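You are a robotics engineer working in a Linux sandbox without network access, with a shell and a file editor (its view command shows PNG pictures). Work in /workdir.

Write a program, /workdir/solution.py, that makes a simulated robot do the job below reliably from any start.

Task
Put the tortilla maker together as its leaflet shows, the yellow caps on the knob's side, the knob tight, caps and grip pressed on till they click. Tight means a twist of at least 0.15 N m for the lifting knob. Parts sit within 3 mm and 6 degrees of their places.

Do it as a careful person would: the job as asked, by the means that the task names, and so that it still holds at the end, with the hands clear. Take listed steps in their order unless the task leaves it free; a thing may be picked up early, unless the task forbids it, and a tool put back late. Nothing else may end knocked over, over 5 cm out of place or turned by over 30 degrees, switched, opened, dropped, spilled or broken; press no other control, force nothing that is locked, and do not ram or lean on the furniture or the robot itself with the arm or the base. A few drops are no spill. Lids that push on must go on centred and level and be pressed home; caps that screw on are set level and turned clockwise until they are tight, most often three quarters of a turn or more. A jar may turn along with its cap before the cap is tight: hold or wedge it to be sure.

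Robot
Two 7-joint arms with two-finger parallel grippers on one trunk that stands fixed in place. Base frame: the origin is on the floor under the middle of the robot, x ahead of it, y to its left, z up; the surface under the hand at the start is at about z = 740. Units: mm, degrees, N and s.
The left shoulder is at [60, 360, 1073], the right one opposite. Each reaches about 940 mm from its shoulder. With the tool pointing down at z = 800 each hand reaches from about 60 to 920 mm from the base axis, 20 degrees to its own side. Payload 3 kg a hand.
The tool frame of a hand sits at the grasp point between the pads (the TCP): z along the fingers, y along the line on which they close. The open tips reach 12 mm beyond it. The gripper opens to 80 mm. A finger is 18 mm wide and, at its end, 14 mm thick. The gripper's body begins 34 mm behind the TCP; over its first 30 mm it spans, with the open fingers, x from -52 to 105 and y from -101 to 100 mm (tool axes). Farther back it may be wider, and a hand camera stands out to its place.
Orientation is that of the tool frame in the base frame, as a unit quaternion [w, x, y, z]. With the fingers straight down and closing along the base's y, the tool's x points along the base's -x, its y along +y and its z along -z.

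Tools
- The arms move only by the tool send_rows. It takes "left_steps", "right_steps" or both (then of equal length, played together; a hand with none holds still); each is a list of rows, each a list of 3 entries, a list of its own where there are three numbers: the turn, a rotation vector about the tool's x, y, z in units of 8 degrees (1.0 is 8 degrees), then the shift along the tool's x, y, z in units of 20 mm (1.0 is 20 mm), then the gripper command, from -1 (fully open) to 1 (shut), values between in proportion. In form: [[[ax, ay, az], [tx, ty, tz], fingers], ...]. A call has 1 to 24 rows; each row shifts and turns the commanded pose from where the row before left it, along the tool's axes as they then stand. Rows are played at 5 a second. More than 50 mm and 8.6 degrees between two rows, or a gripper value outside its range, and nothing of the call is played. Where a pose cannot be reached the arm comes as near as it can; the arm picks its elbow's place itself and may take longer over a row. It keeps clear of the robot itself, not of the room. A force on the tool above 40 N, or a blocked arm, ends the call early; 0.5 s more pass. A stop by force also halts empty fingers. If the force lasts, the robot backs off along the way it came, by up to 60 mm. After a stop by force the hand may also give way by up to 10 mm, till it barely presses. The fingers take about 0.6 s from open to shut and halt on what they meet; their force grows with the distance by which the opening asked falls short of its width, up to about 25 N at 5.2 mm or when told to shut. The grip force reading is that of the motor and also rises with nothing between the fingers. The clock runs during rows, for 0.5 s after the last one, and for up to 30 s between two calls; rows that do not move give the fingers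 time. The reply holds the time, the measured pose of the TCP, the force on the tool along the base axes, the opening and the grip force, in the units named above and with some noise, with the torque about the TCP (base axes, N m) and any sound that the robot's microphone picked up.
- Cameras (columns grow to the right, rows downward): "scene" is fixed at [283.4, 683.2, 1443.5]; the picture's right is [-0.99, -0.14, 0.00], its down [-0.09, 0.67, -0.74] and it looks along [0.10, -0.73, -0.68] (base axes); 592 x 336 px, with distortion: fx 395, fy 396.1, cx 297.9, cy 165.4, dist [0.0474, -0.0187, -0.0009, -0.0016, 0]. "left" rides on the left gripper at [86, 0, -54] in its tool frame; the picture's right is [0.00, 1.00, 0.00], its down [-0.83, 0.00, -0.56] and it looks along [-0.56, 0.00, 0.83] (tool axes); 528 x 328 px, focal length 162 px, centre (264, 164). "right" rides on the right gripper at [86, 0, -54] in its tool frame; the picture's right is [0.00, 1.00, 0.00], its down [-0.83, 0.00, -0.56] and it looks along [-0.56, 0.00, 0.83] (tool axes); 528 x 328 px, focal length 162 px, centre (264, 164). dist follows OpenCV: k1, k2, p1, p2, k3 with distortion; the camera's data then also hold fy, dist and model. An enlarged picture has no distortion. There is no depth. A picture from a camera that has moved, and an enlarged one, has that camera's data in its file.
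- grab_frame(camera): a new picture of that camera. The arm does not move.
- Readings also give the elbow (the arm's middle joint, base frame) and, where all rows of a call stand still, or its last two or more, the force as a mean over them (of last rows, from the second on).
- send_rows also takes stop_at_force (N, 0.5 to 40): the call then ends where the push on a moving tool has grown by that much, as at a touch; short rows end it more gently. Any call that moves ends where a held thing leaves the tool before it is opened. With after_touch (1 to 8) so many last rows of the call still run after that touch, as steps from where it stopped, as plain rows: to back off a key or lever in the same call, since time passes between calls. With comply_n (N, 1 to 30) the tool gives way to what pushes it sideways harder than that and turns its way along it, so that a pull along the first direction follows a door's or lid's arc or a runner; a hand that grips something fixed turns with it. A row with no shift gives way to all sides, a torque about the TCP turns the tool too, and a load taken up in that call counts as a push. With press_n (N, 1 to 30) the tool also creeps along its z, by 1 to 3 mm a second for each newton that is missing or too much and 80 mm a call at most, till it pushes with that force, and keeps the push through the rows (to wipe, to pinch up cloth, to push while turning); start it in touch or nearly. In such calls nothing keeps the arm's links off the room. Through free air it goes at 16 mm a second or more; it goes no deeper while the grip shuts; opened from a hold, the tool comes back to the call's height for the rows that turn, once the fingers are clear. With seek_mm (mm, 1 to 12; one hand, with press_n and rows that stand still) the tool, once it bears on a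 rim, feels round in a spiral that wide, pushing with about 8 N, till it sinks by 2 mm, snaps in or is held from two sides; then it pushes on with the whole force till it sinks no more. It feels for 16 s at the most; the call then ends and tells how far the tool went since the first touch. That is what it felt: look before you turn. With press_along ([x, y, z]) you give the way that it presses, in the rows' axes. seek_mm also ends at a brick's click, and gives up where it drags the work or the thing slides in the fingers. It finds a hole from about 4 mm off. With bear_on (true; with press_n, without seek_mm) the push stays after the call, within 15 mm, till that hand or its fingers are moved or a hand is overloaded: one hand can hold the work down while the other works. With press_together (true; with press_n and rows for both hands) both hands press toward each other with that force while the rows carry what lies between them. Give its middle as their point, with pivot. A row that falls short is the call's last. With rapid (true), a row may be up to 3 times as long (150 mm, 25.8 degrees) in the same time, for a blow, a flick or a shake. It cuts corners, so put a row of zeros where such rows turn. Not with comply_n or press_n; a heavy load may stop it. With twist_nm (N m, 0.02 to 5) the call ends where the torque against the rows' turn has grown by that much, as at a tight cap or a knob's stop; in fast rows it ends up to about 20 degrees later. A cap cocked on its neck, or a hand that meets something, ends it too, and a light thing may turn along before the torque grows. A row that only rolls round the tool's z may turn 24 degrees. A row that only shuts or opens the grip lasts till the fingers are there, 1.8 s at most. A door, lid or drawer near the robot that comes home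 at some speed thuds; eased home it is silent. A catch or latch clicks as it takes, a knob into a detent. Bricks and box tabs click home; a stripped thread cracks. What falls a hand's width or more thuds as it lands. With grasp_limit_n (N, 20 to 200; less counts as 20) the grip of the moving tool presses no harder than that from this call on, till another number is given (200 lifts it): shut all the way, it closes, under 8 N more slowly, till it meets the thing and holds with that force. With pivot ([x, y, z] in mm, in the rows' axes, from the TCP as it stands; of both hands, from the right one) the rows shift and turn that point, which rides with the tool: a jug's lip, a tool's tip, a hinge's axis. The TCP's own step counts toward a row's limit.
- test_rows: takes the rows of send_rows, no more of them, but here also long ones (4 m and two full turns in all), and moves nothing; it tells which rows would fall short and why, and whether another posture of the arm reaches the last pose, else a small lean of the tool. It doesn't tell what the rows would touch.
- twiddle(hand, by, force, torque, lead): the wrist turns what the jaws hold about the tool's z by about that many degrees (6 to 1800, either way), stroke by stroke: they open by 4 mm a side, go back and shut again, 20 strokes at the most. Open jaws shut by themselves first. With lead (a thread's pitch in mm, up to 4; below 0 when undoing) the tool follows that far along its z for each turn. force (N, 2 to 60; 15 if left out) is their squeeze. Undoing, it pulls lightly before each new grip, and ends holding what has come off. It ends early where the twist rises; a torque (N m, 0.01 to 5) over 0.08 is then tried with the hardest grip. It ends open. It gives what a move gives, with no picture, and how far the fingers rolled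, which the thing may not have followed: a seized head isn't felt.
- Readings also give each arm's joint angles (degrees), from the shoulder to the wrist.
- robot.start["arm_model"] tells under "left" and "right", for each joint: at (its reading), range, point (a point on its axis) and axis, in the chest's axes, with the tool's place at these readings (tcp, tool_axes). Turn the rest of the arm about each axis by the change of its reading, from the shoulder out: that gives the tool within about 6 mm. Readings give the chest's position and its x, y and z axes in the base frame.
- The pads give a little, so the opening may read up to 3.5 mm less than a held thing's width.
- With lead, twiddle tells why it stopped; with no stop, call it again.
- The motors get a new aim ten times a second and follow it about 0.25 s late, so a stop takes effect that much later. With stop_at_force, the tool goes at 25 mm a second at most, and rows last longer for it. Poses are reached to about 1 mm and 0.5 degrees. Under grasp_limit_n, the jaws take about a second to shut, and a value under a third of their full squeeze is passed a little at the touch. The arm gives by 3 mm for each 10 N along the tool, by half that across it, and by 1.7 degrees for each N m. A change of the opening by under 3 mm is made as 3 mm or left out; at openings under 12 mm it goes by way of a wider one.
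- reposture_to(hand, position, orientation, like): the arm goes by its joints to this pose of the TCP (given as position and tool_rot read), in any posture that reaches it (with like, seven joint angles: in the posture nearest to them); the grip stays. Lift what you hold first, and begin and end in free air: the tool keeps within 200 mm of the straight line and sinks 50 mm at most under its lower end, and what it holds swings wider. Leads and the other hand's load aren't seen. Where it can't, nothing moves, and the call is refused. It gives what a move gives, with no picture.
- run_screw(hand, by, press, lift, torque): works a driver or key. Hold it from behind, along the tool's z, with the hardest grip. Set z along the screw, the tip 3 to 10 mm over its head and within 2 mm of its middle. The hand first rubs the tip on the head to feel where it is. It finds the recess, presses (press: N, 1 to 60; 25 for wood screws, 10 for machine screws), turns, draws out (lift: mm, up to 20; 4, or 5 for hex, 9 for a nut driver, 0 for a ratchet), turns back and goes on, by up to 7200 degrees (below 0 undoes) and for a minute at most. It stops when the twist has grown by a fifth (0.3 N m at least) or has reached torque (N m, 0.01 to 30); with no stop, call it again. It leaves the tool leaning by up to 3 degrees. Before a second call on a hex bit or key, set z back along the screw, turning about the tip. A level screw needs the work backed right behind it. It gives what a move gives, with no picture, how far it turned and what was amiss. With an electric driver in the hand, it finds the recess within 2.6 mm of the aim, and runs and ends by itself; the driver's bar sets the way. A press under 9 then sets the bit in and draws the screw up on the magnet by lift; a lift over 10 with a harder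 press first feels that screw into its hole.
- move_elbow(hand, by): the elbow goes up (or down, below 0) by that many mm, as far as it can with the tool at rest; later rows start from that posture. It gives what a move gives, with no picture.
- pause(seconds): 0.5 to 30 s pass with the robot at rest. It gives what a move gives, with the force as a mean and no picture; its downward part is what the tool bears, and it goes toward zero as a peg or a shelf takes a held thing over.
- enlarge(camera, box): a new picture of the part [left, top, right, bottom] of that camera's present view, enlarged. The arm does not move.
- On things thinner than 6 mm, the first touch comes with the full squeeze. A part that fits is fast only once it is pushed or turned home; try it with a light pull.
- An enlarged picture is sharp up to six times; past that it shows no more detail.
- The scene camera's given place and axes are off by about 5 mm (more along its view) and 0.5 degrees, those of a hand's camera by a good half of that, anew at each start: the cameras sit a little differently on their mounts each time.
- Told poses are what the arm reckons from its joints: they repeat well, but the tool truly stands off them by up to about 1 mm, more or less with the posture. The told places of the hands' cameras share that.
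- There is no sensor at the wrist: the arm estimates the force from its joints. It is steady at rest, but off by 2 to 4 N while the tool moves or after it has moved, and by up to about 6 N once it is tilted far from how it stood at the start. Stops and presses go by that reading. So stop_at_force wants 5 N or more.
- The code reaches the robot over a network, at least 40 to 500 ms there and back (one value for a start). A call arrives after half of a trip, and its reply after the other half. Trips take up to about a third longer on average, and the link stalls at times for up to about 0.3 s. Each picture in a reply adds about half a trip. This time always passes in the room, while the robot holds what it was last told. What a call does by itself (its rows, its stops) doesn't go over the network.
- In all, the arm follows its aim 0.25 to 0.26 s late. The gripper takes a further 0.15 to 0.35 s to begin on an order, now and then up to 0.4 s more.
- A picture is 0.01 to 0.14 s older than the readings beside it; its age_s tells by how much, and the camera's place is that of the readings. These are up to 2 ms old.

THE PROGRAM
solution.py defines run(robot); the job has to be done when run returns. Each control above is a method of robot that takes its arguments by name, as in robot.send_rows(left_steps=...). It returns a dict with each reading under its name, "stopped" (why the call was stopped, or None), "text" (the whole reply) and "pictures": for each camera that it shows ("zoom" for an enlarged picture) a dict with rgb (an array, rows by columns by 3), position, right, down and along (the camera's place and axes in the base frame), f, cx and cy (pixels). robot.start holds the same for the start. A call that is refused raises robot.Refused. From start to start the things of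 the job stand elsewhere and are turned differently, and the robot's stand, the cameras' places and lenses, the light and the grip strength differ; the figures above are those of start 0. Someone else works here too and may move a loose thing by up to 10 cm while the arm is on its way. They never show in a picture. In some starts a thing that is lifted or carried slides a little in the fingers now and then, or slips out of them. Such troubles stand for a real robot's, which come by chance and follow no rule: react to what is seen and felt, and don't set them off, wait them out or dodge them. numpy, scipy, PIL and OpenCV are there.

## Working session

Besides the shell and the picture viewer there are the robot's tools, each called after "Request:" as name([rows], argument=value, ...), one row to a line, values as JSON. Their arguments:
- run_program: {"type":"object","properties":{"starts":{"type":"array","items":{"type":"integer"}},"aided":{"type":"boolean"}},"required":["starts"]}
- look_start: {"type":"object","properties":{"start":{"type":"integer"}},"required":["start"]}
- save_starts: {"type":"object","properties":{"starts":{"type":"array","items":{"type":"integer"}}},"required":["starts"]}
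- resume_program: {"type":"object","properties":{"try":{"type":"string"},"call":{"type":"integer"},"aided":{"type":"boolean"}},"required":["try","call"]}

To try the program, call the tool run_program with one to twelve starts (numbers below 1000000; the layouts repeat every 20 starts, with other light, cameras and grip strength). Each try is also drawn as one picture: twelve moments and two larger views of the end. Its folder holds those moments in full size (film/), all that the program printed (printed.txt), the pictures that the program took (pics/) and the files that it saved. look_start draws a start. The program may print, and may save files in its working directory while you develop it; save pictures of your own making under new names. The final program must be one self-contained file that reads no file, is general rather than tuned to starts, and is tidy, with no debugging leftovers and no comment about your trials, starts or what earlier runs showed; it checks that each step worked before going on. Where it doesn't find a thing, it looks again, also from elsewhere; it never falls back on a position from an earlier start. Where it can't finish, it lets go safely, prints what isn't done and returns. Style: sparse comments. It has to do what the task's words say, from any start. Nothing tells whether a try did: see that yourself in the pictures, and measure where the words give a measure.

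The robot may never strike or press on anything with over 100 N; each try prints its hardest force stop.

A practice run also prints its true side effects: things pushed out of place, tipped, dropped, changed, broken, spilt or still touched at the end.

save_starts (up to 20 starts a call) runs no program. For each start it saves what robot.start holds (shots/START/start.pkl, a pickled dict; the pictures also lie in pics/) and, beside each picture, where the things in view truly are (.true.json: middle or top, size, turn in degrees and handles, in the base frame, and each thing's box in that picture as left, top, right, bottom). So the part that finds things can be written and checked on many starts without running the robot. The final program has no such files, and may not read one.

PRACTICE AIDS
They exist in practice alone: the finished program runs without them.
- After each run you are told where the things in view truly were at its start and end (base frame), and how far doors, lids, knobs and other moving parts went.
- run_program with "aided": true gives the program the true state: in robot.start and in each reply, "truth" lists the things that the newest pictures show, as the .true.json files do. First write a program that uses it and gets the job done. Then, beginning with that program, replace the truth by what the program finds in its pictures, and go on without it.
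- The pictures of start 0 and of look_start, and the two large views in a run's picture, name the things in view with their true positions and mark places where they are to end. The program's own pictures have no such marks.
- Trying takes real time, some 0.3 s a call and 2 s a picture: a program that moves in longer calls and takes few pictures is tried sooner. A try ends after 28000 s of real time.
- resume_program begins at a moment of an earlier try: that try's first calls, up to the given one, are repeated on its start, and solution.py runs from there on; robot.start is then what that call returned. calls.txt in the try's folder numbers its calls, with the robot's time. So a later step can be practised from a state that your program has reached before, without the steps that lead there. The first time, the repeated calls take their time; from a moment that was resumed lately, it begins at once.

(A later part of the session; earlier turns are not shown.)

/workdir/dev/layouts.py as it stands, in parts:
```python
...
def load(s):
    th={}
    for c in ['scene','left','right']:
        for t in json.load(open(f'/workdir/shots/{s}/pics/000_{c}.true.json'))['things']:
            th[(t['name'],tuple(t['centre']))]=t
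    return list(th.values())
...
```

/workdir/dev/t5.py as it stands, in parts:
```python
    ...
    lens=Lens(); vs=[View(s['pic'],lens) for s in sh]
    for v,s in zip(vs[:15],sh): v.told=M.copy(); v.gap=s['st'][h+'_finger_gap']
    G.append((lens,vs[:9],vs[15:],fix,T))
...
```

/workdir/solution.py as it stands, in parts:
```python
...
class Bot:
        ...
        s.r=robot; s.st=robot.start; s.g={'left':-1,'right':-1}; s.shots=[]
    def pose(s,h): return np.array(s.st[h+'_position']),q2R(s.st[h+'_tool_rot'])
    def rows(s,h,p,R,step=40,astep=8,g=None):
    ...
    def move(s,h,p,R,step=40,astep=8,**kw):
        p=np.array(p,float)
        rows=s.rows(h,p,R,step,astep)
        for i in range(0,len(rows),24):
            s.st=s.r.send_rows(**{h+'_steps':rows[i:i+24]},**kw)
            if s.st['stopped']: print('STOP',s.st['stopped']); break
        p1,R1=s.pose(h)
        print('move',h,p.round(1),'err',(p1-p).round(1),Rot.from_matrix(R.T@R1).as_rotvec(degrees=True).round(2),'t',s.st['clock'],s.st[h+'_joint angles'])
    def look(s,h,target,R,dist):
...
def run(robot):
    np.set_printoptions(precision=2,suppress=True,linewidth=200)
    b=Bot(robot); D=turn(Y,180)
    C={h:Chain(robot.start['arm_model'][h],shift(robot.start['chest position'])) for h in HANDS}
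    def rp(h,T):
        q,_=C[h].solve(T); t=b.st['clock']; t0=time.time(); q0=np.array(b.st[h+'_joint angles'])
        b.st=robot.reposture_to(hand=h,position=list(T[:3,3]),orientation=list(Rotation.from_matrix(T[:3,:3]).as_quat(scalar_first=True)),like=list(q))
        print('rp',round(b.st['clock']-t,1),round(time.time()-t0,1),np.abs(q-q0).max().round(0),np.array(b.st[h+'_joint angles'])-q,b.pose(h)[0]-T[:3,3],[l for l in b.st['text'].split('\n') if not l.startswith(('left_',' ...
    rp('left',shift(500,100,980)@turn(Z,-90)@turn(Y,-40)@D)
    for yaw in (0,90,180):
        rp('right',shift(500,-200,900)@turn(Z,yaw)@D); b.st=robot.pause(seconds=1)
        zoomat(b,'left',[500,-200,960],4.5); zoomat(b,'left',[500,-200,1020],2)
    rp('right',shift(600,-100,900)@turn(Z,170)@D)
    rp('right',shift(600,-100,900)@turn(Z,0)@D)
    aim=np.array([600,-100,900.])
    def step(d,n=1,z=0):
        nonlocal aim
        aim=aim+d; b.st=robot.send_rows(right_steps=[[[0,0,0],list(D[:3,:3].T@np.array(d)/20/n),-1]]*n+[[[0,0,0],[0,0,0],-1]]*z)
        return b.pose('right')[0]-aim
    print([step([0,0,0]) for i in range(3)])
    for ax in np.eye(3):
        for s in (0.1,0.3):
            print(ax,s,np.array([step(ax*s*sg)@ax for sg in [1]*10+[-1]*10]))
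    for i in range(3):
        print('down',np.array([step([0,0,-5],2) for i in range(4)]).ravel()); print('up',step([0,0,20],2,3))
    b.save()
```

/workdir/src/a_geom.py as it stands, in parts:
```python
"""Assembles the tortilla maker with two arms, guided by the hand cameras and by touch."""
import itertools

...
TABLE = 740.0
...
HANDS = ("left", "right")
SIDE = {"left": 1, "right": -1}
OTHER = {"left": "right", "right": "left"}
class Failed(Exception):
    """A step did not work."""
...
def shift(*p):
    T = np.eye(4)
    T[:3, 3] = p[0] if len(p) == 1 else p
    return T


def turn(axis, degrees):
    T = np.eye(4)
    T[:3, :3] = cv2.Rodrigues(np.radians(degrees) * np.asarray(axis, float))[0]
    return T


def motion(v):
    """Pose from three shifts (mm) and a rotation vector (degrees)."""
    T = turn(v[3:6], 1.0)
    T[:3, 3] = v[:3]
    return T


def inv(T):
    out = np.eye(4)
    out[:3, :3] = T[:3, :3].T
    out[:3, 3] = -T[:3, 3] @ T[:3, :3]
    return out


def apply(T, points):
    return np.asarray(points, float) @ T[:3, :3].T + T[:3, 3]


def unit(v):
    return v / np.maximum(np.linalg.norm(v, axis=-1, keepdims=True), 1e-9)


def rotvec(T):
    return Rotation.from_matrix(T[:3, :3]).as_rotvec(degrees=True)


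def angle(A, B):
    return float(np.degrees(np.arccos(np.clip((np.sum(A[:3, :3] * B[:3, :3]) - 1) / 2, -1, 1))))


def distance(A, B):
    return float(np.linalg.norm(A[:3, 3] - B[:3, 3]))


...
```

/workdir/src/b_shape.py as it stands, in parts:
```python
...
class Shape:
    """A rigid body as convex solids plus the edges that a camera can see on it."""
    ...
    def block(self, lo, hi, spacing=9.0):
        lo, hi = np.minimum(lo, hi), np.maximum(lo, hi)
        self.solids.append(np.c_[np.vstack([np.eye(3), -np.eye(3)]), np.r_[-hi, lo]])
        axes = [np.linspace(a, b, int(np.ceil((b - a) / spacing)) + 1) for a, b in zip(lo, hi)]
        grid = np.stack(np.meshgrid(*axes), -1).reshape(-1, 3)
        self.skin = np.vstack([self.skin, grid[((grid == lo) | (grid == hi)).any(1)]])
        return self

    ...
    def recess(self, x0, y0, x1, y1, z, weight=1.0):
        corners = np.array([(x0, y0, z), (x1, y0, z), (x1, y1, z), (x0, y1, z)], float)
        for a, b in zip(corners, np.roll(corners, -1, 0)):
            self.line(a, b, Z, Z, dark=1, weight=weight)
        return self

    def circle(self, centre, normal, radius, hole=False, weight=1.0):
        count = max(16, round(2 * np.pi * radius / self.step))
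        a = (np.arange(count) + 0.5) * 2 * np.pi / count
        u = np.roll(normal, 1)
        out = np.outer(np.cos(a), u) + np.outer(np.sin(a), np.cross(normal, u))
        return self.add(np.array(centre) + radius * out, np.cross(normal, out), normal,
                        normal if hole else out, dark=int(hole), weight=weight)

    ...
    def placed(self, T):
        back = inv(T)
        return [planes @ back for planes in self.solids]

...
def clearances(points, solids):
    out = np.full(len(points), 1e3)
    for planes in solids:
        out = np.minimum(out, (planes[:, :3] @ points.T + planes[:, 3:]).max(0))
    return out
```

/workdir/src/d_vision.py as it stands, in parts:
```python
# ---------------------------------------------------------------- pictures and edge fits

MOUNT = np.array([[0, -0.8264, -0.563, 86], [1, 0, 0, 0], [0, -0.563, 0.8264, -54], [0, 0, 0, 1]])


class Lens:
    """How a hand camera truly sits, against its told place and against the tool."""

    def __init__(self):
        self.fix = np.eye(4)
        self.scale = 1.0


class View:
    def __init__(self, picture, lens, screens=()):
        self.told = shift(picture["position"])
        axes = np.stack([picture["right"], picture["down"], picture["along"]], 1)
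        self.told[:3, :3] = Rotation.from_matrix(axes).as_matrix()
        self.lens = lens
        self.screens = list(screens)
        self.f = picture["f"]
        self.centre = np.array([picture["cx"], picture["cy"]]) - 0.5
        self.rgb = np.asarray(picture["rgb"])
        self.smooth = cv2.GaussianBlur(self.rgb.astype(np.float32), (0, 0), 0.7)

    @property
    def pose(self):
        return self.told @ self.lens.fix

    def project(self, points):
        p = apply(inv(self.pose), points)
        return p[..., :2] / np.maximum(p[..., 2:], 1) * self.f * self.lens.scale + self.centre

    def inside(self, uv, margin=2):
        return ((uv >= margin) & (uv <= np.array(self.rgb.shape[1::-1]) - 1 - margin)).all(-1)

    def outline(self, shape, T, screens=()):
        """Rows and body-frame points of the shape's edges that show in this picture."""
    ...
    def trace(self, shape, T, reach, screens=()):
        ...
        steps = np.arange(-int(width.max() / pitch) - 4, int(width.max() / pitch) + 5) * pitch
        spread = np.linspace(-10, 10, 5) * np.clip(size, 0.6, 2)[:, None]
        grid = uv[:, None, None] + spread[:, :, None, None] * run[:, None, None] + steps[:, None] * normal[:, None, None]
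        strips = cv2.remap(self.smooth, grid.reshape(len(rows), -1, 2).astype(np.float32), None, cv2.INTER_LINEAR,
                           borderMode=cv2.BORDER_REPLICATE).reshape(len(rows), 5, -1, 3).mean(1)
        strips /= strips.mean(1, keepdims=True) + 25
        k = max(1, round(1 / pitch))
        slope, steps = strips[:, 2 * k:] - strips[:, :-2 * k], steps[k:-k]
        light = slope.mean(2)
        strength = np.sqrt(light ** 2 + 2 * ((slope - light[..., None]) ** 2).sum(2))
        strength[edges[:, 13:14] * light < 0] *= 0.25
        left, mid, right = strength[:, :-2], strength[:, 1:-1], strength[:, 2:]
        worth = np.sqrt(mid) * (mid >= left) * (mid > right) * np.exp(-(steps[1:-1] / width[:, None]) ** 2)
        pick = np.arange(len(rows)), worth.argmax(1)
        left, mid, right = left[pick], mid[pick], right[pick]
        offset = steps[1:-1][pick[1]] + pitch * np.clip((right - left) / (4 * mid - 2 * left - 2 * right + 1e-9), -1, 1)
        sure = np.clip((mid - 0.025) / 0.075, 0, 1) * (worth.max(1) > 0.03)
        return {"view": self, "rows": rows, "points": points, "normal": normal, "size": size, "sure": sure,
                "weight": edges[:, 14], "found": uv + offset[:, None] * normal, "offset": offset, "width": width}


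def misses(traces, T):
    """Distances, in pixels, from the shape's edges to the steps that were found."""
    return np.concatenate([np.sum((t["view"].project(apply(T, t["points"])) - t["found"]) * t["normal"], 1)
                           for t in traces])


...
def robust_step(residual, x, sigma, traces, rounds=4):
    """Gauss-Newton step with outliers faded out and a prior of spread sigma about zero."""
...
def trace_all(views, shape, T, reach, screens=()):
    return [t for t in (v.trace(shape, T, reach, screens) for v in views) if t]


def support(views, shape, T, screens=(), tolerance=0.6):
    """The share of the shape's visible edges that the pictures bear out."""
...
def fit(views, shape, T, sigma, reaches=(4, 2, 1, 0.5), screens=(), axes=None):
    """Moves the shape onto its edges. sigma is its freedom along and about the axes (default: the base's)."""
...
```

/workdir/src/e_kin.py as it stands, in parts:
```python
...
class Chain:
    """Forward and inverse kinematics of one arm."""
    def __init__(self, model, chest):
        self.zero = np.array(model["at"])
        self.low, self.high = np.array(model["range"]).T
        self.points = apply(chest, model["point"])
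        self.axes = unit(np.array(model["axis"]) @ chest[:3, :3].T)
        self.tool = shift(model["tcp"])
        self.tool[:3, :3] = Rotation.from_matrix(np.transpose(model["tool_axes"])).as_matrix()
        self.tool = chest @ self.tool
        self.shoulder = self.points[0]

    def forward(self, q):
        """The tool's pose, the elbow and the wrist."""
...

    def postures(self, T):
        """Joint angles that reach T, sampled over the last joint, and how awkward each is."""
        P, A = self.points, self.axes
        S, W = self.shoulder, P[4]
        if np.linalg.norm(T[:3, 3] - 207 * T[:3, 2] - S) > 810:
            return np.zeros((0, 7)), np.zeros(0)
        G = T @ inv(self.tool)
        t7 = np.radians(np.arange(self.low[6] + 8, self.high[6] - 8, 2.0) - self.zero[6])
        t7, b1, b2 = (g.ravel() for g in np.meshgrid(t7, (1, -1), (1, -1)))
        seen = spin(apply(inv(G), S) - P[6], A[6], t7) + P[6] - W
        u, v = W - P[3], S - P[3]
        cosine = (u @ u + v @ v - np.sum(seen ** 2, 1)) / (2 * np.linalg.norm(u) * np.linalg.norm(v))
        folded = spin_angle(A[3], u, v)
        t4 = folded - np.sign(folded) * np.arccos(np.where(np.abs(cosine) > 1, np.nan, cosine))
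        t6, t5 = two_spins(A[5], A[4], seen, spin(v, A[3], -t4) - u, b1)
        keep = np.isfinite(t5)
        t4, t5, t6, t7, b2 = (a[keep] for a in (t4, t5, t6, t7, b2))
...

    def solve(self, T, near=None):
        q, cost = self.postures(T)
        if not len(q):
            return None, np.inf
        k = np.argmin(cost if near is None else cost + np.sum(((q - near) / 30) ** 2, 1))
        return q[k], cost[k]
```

View /workdir/view/a.png

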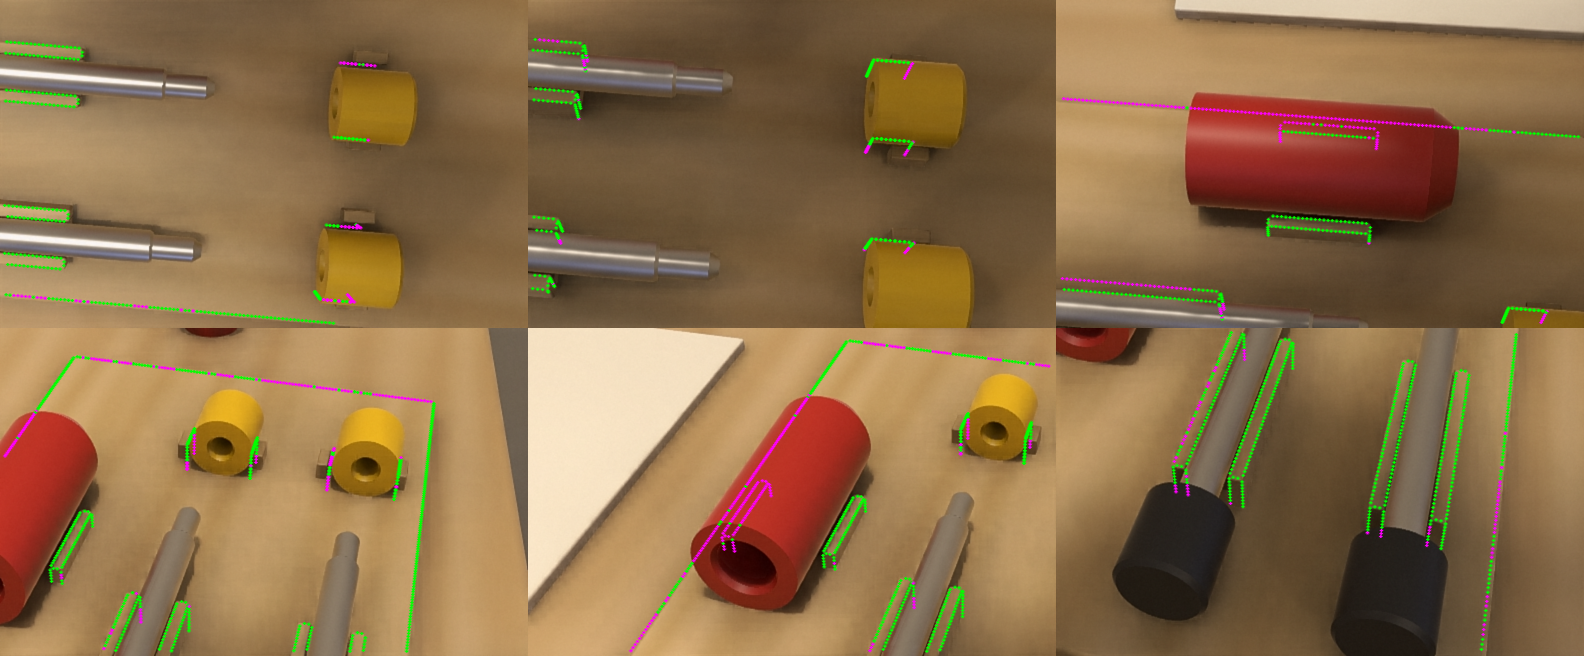

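```bash
cd /workdir; cat > src/c_parts.py <<'E'
# ---------------------------------------------------------------- the parts
# The base's frame: x toward the notch and the knob, y toward the short posts, z up from the table.

def cross_hole(shape, half, y, z):
    for s in (-1, 1):
        shape.circle((s * half, y, z), s * X, 4.5, hole=True, weight=1.5)
    return shape


def base_shape():
    shape = Shape(3).box((-85, -125, 0), (85, 125, 24), skip=(Z, -Z))
    shape.solids = []
    shape.block((-85, -125, 0), (85, 125, 20))
    for s in (-1, 1):
        shape.block((-85, s * 71, 0), (85, s * 125, 24)).block((71, s * 16, 0), (85, s * 71, 24))
        shape.line((-85, s * 125, 24), (85, s * 125, 24), Z, s * Y).line((85, s * 16, 24), (85, s * 125, 24), Z, X)
        for t in (-1, 1):
            shape.recess(s * 26 - 7.2, t * 103 - 11.2, s * 26 + 7.2, t * 103 + 11.2, 24, weight=2)
    shape.block((-85, -71, 0), (-71, 71, 24)).line((-85, -125, 24), (-85, 125, 24), Z, -X)
    pocket = [(85, 16), (71, 16), (71, 71), (-71, 71), (-71, -71), (71, -71), (71, -16), (85, -16)]
    for a, b in zip(pocket, pocket[1:]):
        shape.line((*a, 24), (*b, 24), Z, Z, dark=1, weight=0.4)
    return shape.line((85, -16, 20), (85, 16, 20), Z, X, weight=0.4)


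def liner_shape():
    return (Shape(3).box((-70, -70, 0), (70, 70, 4), 0.3, skip=(-Z,))
            .box((70, -15, 0), (98, 15, 4), 0.3, skip=(-Z, -X)).box((91, -14.7, 4), (98, 14.7, 22), 0.6, skip=(-Z,)))


def post_shape(height):
    shape = Shape(2).box((-10, -15, 16), (10, 15, height), 0.8).box((-7, -11, 0), (7, 11, 16), 0.3, skip=(Z,))
    return cross_hole(shape, 10, 0, height - 17)


def plate_shape():
    shape = Shape(3).box((-80, -87, 0), (80, 86, 20), 0.8, skip=(-Z,)).box((-14.8, -81, 20), (14.8, 118, 45), 0.8)
    return cross_hole(shape, 14.8, 103, 33).rod((55, -51, 20), Z, 11, 2.5, (False, True))


def lever_shape():
    shape = Shape(3).box((-15, -118, 0), (15, 125, 22), 0.8).rod((0, 125, 11), Y, 24, 7, (False, True))
    return cross_hole(shape, 15, -103, 11)


def holder_shape():
    shape = Shape(4).box((-95, -22, 0), (95, 22, 21), skip=(-Z,))
    for x in (-72, -24, 24, 72):
        shape.recess(x - 8, -12, x + 8, 12, 21)
    return shape


def rest_shape():
    shape = Shape(4).box((-100, -60, 0), (100, 60, 6), skip=(-Z,))
    rails = [(-12, 12, 39, 12, 11)] + [r for y in (-43, -3) for r in ((48, 56, y, 9.5, 10), (-62, -20, y, 4.5, 15))]
    for (x0, x1, y, inner, top), s in itertools.product(rails, (-1, 1)):
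        shape.block((x0, y + s * inner, 6), (x1, y + s * (inner + 3), top))
    return shape


def hand_shape(opening):
    shape = Shape()
    for s, (half, thick, z0, z1) in itertools.product((-1, 1), ((9, 14.4, -5, 11.3), (10, 22, -18, -5), (10.5, 27, -34, -18))):
        shape.block((-half, s * opening / 2, z0), (half, s * (opening / 2 + thick), z1), 4)
    for lo, hi in (((-20, -101, -60), (20, 101, -34)), ((-30, -103, -140), (30, 103, -60)),
                   ((-52, -19, -87), (-20, 19, -47)), ((68, -16, -87), (107, 16, -47)), ((30, -8, -100), (68, 8, -66))):
        shape.block(lo, hi)
    return shape


def pad_shape(opening):
    """The borders of the dark finger pads, as the hand's own camera sees them."""
    shape, g = Shape(0.8), opening / 2
    for s in (-1, 1):
        for a, b in (((8.79, 9.36, -4), (8.79, 9.36, 9)), ((8.8, 8.1, 10.55), (8.8, 1.8, 10.55)),
                     ((-8.8, 1.5, -4.56), (-8.8, 7.8, -4.56)), ((-7, 7.975, -5), (7, 7.975, -5))):
            shape.line((a[0], s * (g + a[1]), a[2]), (b[0], s * (g + b[1]), b[2]), X, X, dark=-s)
    return shape


SHAPES = {
    "base": base_shape(), "liner": liner_shape(), "short post": post_shape(66), "tall post": post_shape(90),
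    "plate": plate_shape(), "lever": lever_shape(), "holder": holder_shape(), "rest": rest_shape(),
    "pin": Shape(1.5).rod((1, 0, 0), X, 17, 9).rod((18, 0, 0), X, 72.3, 4, (False, True)).rod((90.3, 0, 0), X, 11, 2.8, (False, True)),
    "cap": Shape(1.2).rod((0, 0, 0), X, 17.4, 8.95).circle((0, 0, 0), -X, 3.85, hole=True, weight=0.5),
    "grip": Shape(2).rod((0, 0, 0), X, 54, 13).circle((0, 0, 0), -X, 8.1, hole=True).circle((60, 0, 0), X, 8.7),
    "knob": Shape(1.5).rod((0, 0, 0), Z, 10, 9.9, (True, False)).rod((0, 0, 14), Z, 10, 14).circle((0, 0, 28), Z, 9, weight=0.3),
}


class Thing:
    def __init__(self, kind, pose, shape=None):
        self.kind = kind
        self.pose = pose
        self.shape = shape or SHAPES[kind]
        self.seat = None  # its pose on the base, once it is put in

    @property
    def middle(self):
        return apply(self.pose, (self.shape.skin.min(0) + self.shape.skin.max(0)) / 2)

    @property
    def points(self):
        return apply(self.pose, self.shape.skin)

    @property
    def solids(self):
        return self.shape.placed(self.pose)

    def clearance(self, points, radii=0.0, cap=40.0):
        local = apply(inv(self.pose), points)
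        radii = np.broadcast_to(radii, len(local))
        outside = np.maximum(self.shape.skin.min(0) - local, local - self.shape.skin.max(0)).max(1)
        near = outside - radii < cap
        return float((clearances(local[near], self.shape.solids) - radii[near]).min(initial=cap)) if near.any() else cap


E
python3 - <<'E'
p='/workdir/src/e_kin.py'; s=open(p).read()
s=s.replace('''    def postures(self, T):
        """Joint angles that reach T, sampled over the last joint, and how awkward each is."""''','''    def postures(self, T, rolls):
        """Joint angles that reach T with the last joint at each of the rolls, and how awkward each is."""''')
s=s.replace('''        t7 = np.radians(np.arange(self.low[6] + 8, self.high[6] - 8, 2.0) - self.zero[6])
        t7, b1, b2 = (g.ravel() for g in np.meshgrid(t7, (1, -1), (1, -1)))''','''        t7, b1, b2 = (g.ravel() for g in np.meshgrid(np.radians(rolls - self.zero[6]), (1, -1), (1, -1)))''')
s=s[:s.index('    def solve')]+'''    def solve(self, T, near=None, passes=2):
        """The easiest posture for T, or the one closest to near, and how awkward it is."""
        rolls, best = np.arange(self.low[6], self.high[6], 2.0), (None, np.inf)
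        for _ in range(passes):
            q, cost = self.postures(T, rolls)
            if not len(q):
                break
            k = np.argmin(cost if near is None else cost + np.sum(((q - near) / 30) ** 2, 1))
            best, rolls = (q[k], cost[k]), q[k, 6] + np.linspace(-2, 2, 81)
        return best


'''
open(p,'w').write(s)
p='/workdir/src/d_vision.py'; s=open(p).read()
s=s.replace('''class Lens:
    """How a hand camera truly sits, against its told place and against the tool."""

    def __init__(self):
        self.fix = np.eye(4)
        self.scale = 1.0


class View:
    def __init__(self, picture, lens, screens=()):
        self.told = shift(picture["position"])
        axes = np.stack([picture["right"], picture["down"], picture["along"]], 1)
        self.told[:3, :3] = Rotation.from_matrix(axes).as_matrix()
        self.lens = lens
''','''def told_pose(picture):
    return frame(picture["position"], [picture["right"], picture["down"], picture["along"]])


class View:
    def __init__(self, picture, pose, screens=()):
        self.pose = pose
''').replace('''    @property
    def pose(self):
        return self.told @ self.lens.fix

''','').replace(" * self.lens.scale","")
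s=s.replace('''def misses(traces''','''def sweep(views, shape, T, moves, blur, screens=()):
    """How well the edges of the shape at T fall on the pictures' edges after each of the moves."""
    total, count = np.zeros(len(moves)), 1e-9
    for view in views:
        rows, points = view.outline(shape, T, screens)
        if len(rows) < 6:
            continue
        thin = slice(None, None, len(rows) // 150 + 1)
        edges, world = shape.edges[rows][thin], apply(T, points[thin])
        sigma = blur * view.f / np.linalg.norm(world.mean(0) - view.pose[:3, 3])
        image = cv2.GaussianBlur(np.log(view.smooth + 25), (0, 0), max(sigma, 0.5))
        ends = np.stack([world, world + edges[:, 3:6] @ T[:3, :3].T])
        uv, ahead = view.project(np.einsum("mij,knj->kmni", moves[:, :3, :3], ends) + moves[:, None, :3, 3])
        across = unit(ahead - uv)[..., ::-1] * (-1, 1) * max(sigma, 1)
        a, b = (cv2.remap(image, (uv + s * across).astype(np.float32), None, cv2.INTER_LINEAR,
                          borderMode=cv2.BORDER_REPLICATE) for s in (1, -1))
        strength = contrast(a - b, edges[:, 13]) * view.inside(uv)
        total += strength / (strength + 0.15) @ edges[:, 14]
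        count += edges[:, 14].sum()
    return total / count


def moves_about(axes, *ranges):
    """All combinations of shifts along and turns about the axes."""
    v = np.stack(np.meshgrid(*ranges), -1).reshape(-1, 6)
    moves = np.tile(np.eye(4), (len(v), 1, 1))
    moves[:, :3, :3], moves[:, :3, 3] = Rotation.from_rotvec(v[:, 3:], degrees=True).as_matrix(), v[:, :3]
    return axes @ moves @ inv(axes)


def span(limit, step):
    return np.arange(-limit, limit + step / 2, step)


def misses(traces''')
s=s.replace('''        light = slope.mean(2)
        strength = np.sqrt(light ** 2 + 2 * ((slope - light[..., None]) ** 2).sum(2))
        strength[edges[:, 13:14] * light < 0] *= 0.25
''','''        strength = contrast(slope, edges[:, 13:14])
''')
s=s.replace('''class View:''','''def contrast(slope, dark_side):
    light = slope.mean(-1)
    strength = np.sqrt(light ** 2 + 2 * ((slope - light[..., None]) ** 2).sum(-1))
    return np.where(dark_side * light < 0, 0.25 * strength, strength)


class View:''')
s=s.replace("MOUNT = np.array([[0, -0.8264, -0.563, 86], [1, 0, 0, 0], [0, -0.563, 0.8264, -54], [0, 0, 0, 1]])\n\n\n","")
open(p,'w').write(s)
p='/workdir/src/a_geom.py'; s=open(p).read()
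s=s.replace('''def motion(v):''','''def frame(origin, axes):
    T = shift(origin)
    T[:3, :3] = Rotation.from_matrix(np.transpose(axes)).as_matrix()
    return T


def motion(v):''')
s+='''def pinch(point, yaw=0.0, pitch=0.0, depth=0.0):
    """A tool pose with the point this deep between the fingers. The camera faces yaw; pitch raises it."""
    return shift(point) @ turn(Z, yaw) @ turn(Y, 180 + pitch) @ shift(0, 0, -depth)


def raised(T, height):
    return shift(0, 0, height) @ T


def between(A, B, count):
    twist, way = rotvec(inv(A) @ B), B[:3, 3] - A[:3, 3]
    return [shift(way * k / count) @ A @ turn(twist, k / count) for k in range(1, count + 1)]


'''
open(p,'w').write(s)
p='/workdir/src/e_kin.py'; s=open(p).read()
s=s.replace('''        self.tool = shift(model["tcp"])
        self.tool[:3, :3] = Rotation.from_matrix(np.transpose(model["tool_axes"])).as_matrix()
        self.tool = chest @ self.tool
''','''        self.tool = chest @ frame(model["tcp"], model["tool_axes"])
''')
open(p,'w').write(s)
E
cat > src/f_arm.py <<'E'
# ---------------------------------------------------------------- an arm

class Lost(Failed):
    """The held part has left the fingers."""


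class World:
    """The link to the robot, its newest readings and the things that it knows of."""

    def __init__(self, robot):
        self.robot = robot
        self.state = dict(robot.start)
        self.things = []
        self.heard = ""
        self.arms = {side: Arm(self, side) for side in HANDS}

    def call(self, control, **arguments):
        reply = getattr(self.robot, control)(**arguments)
        self.state.update(reply)
        self.heard += reply["text"]
        for arm in self.arms.values():
            if arm.held and arm.gap < 2.5:
                thing, arm.held = arm.held, None
                thing.pose = arm.pose @ arm.hold
                arm.aim = arm.pose
                raise Lost(f"the {thing.kind} slipped out of the fingers")
        return reply

    def play(self, paths, **options):
        """Sends each arm through its poses. Returns why it stopped early, if it did."""
        for first in range(0, max(map(len, paths.values())), 24):
            steps = {arm.side + "_steps": arm.rows(path[first:first + 24]) for arm, path in paths.items()}
            stopped = self.call("send_rows", **steps, **options)["stopped"]
            if stopped or "press_n" in options:
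                for arm in paths:
                    arm.aim = arm.pose
                return stopped
        return None

    def all(self, kind):
        return [t for t in self.things if t.kind == kind]

    def around(self, ignore=()):
        held = [arm.held for arm in self.arms.values()]
        return [t for t in self.things if t not in held and t not in ignore]

    def screens(self, *ignore):
        return [s for t in self.around(ignore) if t.kind in SHAPES for s in t.solids]

    def clearance(self, points, radii=0.0, ignore=()):
        return min([float((points[:, 2] - radii).min()) - TABLE] + [t.clearance(points, radii) for t in self.around(ignore)])


class Arm:
    def __init__(self, world, side):
        self.world, self.side = world, side
        start = world.state
        self.chain = Chain(start["arm_model"][side], frame(start["chest position"], start["chest axes"]))
        self.aim = self.pose
        self.opening = 80.0
        self.held = self.hold = None
        self.told_mount = self.mount = inv(self.pose) @ told_pose(start["pictures"][side])
        self.wide = start["pictures"][side]
        self.home = pinch((390, 370 * SIDE[side], TABLE + 300))

    def read(self, name):
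        return np.array(self.world.state[f"{self.side}_{name}"], float)

    @property
    def pose(self):
        T = shift(self.read("position"))
        T[:3, :3] = Rotation.from_quat(np.roll(self.read("tool_rot"), -1)).as_matrix()
        return T

    @property
    def gap(self):
        return float(self.read("finger_gap"))

    @property
    def other(self):
        return self.world.arms[OTHER[self.side]]

    def rows(self, path):
        rows = []
        for T in path:
            step, self.aim = inv(self.aim) @ T, T
            rows.append([(rotvec(step) / 8).tolist(), (step[:3, 3] / 20).tolist(), 1 - self.opening / 40])
        return rows

    def path(self, T, speed):
        count = max(distance(self.aim, T) / (speed / 5), angle(self.aim, T) / 7, 1)
        return between(self.aim, T, int(np.ceil(count)))

    def line(self, T, speed=150, **options):
        return self.world.play({self: self.path(T, speed)}, **options)

    def go(self, T, speed=150, **options):
        """A straight move that must not meet anything."""
        stopped = self.line(T, speed, **options)
        if stopped or distance(self.pose, T) > 8 or angle(self.pose, T) > 4:
            self.aim = self.pose
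            raise Failed(f"the {self.side} arm did not arrive ({stopped})")

    def rest(self, rows=1):
        self.world.play({self: [self.aim] * rows})

    def fingers(self, opening):
        if opening != self.opening:
            self.opening = float(opening)
            self.rest(2)

    def links(self, q):
        """Balls that cover the wrist and the forearm."""
        T, elbow, wrist = self.chain.forward(q)
        centres = np.vstack([apply(T, [(0, 0, -150), (0, 0, -200), (0, 0, -250)]), np.linspace(wrist, elbow, 7)])
        return centres, np.array([48] * 3 + [72] * 7)

    def room(self, T, opening, q=None, ignore=()):
        """How far the hand at T, and the arm at q, stay from everything on the table."""
        room = self.world.clearance(apply(T, hand_shape(round(opening)).skin), ignore=ignore)
        return room if q is None else min(room, self.world.clearance(*self.links(q), ignore=ignore))

    def is_free(self, q0, q1):
        """Whether the sweep from one posture to the other clears the things and the other arm."""
        other = self.other
        balls, radii = other.links(other.read("joint angles"))
        balls, radii = np.vstack([balls, apply(other.pose, HAND_BALLS)]), np.r_[radii, [42] * len(HAND_BALLS)]
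        for q in np.linspace(q0, q1, int(np.abs(q1 - q0).max() / 4) + 3):
            T = self.chain.forward(q)[0]
            if self.room(T, self.gap, q) < 14:
                return False
            if self.held and self.world.clearance(apply(T @ self.hold, self.held.shape.skin)) < 14:
                return False
            own, sizes = self.links(q)
            own, sizes = np.vstack([own, apply(T, HAND_BALLS)]), np.r_[sizes, [42] * len(HAND_BALLS)]
            if (np.linalg.norm(own[:, None] - balls, axis=2) < sizes[:, None] + radii).any():
                return False
        return True

    def travel(self, T, descend=True):
        """Goes up as far as needed, swings over by the joints and comes down to T."""
        goal = self.chain.solve(T)[0]
        if goal is None:
            raise Failed(f"a place is out of the {self.side} arm's reach")
        here, now = self.aim, self.read("joint angles")
        lifts = (0, 25, 50, 80, 120, 170, 230)
        starts = {h: self.chain.solve(raised(here, h), now)[0] if h else now for h in lifts}
        ends = {h: self.chain.solve(raised(T, h), goal)[0] for h in lifts}
        home = self.chain.solve(self.home)[0]
        for detour, (up, down) in itertools.product((False, True), sorted(itertools.product(lifts, lifts), key=sum)):
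            if starts[up] is None or ends[down] is None:
                continue
            stops = [np.r_[home[:6], (starts[up][6] + ends[down][6]) / 2]] if detour else []
            route = [starts[up]] + stops + [ends[down]]
            if self.is_free(route[-1], route[-1]) and all(self.is_free(a, b) for a, b in zip(route, route[1:])):
                break
        else:
            raise Failed(f"no free way for the {self.side} arm")
        if up:
            self.go(raised(here, up))
        for q in stops:
            self.swing(self.chain.forward(q)[0], q)
        self.swing(raised(T, down), ends[down])
        if down and descend:
            self.go(T, 100)

    def swing(self, T, q):
        quaternion = np.roll(Rotation.from_matrix(T[:3, :3]).as_quat(), 1)
        try:
            stopped = self.world.call("reposture_to", hand=self.side, position=T[:3, 3].tolist(),
                                      orientation=quaternion.tolist(), like=q.tolist())["stopped"]
        except self.world.robot.Refused:
            now, start, path = self.read("joint angles"), self.aim, []
            for pose in [self.chain.forward(p)[0] for p in np.linspace(now, q, 12)[1:-1]] + [T]:
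                path += self.path(pose, 150)
                self.aim = pose
            self.aim = start
            stopped = self.world.play({self: path})
        self.aim = T
        if stopped or distance(self.pose, T) > 8 or angle(self.pose, T) > 4:
            self.aim = self.pose
            raise Failed(f"the {self.side} arm did not arrive ({stopped})")

    def park(self):
        if distance(self.aim, self.home) > 30:
            self.travel(self.home)

    def picture(self, points=None, box=None):
        """The camera's picture, enlarged to a box or to what holds the points (tool frame)."""
        size = np.array(self.wide["rgb"].shape[1::-1])
        if box is None:
            uv = np.clip(View(self.wide, self.mount).project(points), 0, size)
            half = size / 2 * np.clip(((np.ptp(uv, axis=0) + 12) / size).max(), 1 / 6, 1)
            middle = np.clip((uv.min(0) + uv.max(0)) / 2, half, size - half)
            box = np.r_[middle - half, middle + half] / np.tile(size, 2)
        pixels = [int(round(v)) for v in np.tile(size, 2) * box]
        return self.world.robot.enlarge(camera=self.side, box=pixels)["pictures"]["zoom"]

    def look(self, points=None, box=None):
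        """A view of the points (base frame), or of a share of the whole picture."""
        picture = self.picture(None if points is None else apply(inv(self.pose), points), box)
        tool = told_pose(picture) @ inv(self.told_mount)
        view = View(picture, tool @ self.mount, hand_shape(round(self.gap)).placed(tool)[:7])
        view.tool = tool
        return view

    def calibrate(self):
        """Finds where the camera truly sits on the hand, from the finger pads at two openings."""
        shots = []
        for opening in (80, 26):
            self.fingers(opening)
            pads = pad_shape(self.gap)
            if not shots:
                view = View(self.picture([(0, -70, -15), (0, 70, 25)]), self.mount)
                moves = moves_about(self.mount, span(8, 1), span(8, 1), span(15, 1.5), 0, 0, 0)
                found = fit([view], pads, moves[np.argmax(sweep([view], pads, np.eye(4), moves, 0.6))],
                            (3, 3, 3, 0, 0, 1), (1.5, 1, 0.5), axes=self.mount)[0]
                self.mount = inv(found) @ self.mount
            halves = np.array_split(pads.edges[:, :3], 2)
            shots += [(View(self.picture(half), self.mount), pads) for half in halves]
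        x = np.zeros(6)
        moved = lambda v: self.mount @ motion(v) @ inv(self.mount)
        for reach in (1.2, 0.8, 0.5, 0.3, 0.25):
            traces = [t for view, pads in shots for t in trace_all([view], pads, moved(x), reach)]
            x = robust_step(lambda v: misses(traces, moved(v)), x, np.array([3, 3, 3, 0.5, 0.5, 0.5]), traces)
        if np.mean([support([view], pads, moved(x), tolerance=0.2) for view, pads in shots]) < 0.6:
            self.mount = self.told_mount
            raise Failed(f"the {self.side} camera does not show its fingers")
        self.mount = inv(moved(x)) @ self.mount


E
python3 - <<'E'
p='/workdir/src/c_parts.py'; s=open(p).read()
s=s.replace("def hand_shape(opening):","@functools.cache\ndef hand_shape(opening):")
s=s.replace("def pad_shape(opening):","HAND_BALLS = [(0, y, z) for y in (-70, 0, 70) for z in (-65, -110)] + [(80, 0, -70)]\n\n\ndef pad_shape(opening):")
open(p,'w').write(s)
p='/workdir/src/a_geom.py'; s=open(p).read()
s=s.replace("import itertools","import functools\nimport itertools")
open(p,'w').write(s)
E
cat > dev/x_survey.py <<'E'
import pickle
def run(robot):
    np.set_printoptions(precision=2,suppress=True,linewidth=200)
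    w=World(robot); out=[]
    for arm in w.arms.values():
        arm.park(); arm.calibrate(); D=inv(arm.told_mount)@arm.mount; print(arm.side,D[:3,3],rotvec(D))
    for arm in w.arms.values():
        s=SIDE[arm.side]
        for x,y,p in ((400,370,30),(700,370,10),(700,110,10),(400,110,30)):
            arm.travel(pinch((x,y*s,TABLE+320),0,p)); arm.rest()
            for box in ((0,0,1,1),(0,0,.5,.5),(.5,0,1,.5),(0,.3,.5,.8),(.5,.3,1,.8)):
                v=arm.look(box=box); out.append(dict(pic=dict(rgb=v.rgb,f=v.f,cx=v.centre[0]+.5,cy=v.centre[1]+.5),pose=v.pose,screens=v.screens,side=arm.side))
        arm.park()
    pickle.dump(out,open('survey.pkl','wb'))
E
cat src/*.py dev/x_survey.py > solution.py; python3 -c "
import pickle,numpy as np
from scipy.spatial.transform import Rotation as R
for k,v in pickle.load(open('dev/cal2.pkl','rb')).items(): print(k,v[0][:3,3].round(2),R.from_matrix(v[0][:3,:3]).as_rotvec(degrees=True).round(2))"; df -h /workdir | tail -1
```

```text
(0, 'left') [-1.16  1.83  0.92] [-0.13  0.01 -0.13]
(0, 'right') [-1.37 -2.06  9.18] [-0.22  0.25 -0.02]
(4, 'left') [-1.55  0.59  2.28] [-0.23  0.07 -0.3 ]
(4, 'right') [-0.1  -1.45  3.12] [ 0.05 -0.34  0.04]
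(13, 'left') [-4.44  0.8   3.81] [ 0.21 -0.23 -0.22]
(13, 'right') [ 0.42 -0.66  4.03] [-0.32  0.27  0.03]
/dev/vda        252G  1.7G   80G   3% /
```

Request:
run_program(starts=[0], aided=true)

```text
start 0: the program ran to its end; ended at 40 s after 72 calls; force stops 0; side effects: none; picture: runs/008_start0/film.png
truly, at the start (base frame, mm): tortilla maker base middle [455.0, -65.0, 752.0], turned -90.0 degrees; press liner middle [485.0, -307.0, 751.0], turned 86.0 degrees; short press post middle [302.0, 307.0, 773.0], turned 173.0 degrees; short press post middle [275.0, -84.0, 773.0], turned 129.0 degrees; tall press post middle [257.0, 96.0, 785.0], turned -10.0 degrees; tall press post middle [672.0, 70.0, 785.0], turned -20.0 degrees; pressing plate middle [496.0, 143.0, 762.0], turned -90.0 degrees; press lever middle [542.0, 279.0, 751.0], turned -100.0 degrees; hinge pin middle [283.0, -242.0, 755.0], turned -4.0 degrees; hinge pin middle [323.0, -245.0, 755.0], turned -4.0 degrees; lifting knob middle [332.0, -429.0, 754.0], turned 81.0 degrees; pin cap middle [274.0, -332.0, 755.0], turned -5.0 degrees; pin cap middle [314.0, -335.0, 755.0], turned -5.0 degrees; lever grip middle [361.0, -287.0, 759.0], turned -5.0 degrees; pin rest middle [322.0, -284.0, 747.0], turned -95.0 degrees; post holder middle [330.0, 147.0, 750.0], turned -90.0 degrees
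truly, at the end (base frame, mm): tortilla maker base middle [455.0, -65.0, 752.0], turned -90.0 degrees; press liner middle [485.0, -307.0, 751.0], turned 86.0 degrees; short press post middle [302.0, 307.0, 773.0], turned 173.0 degrees; short press post middle [275.0, -84.0, 773.0], turned 129.0 degrees; tall press post middle [257.0, 96.0, 785.0], turned -10.0 degrees; tall press post middle [672.0, 70.0, 785.0], turned -20.0 degrees; pressing plate middle [496.0, 143.0, 762.0], turned -90.0 degrees; press lever middle [542.0, 279.0, 751.0], turned -100.0 degrees; hinge pin middle [283.0, -242.0, 755.0], turned -4.0 degrees; hinge pin middle [323.0, -245.0, 755.0], turned -4.0 degrees; lifting knob middle [332.0, -429.0, 754.0], turned 81.0 degrees; pin cap middle [274.0, -332.0, 755.0], turned -5.0 degrees; pin cap middle [314.0, -335.0, 755.0], turned -5.0 degrees; lever grip middle [361.0, -287.0, 759.0], turned -5.0 degrees; pin rest middle [322.0, -284.0, 747.0], turned -95.0 degrees; red tape gun middle [455.0, 517.0, 769.0], turned 5.0 degrees
left [-1.83  1.4   1.18] [-0.26  0.16 -0.2 ]
right [-1.51 -2.2   9.49] [-0.15  0.33 -0.05]
```

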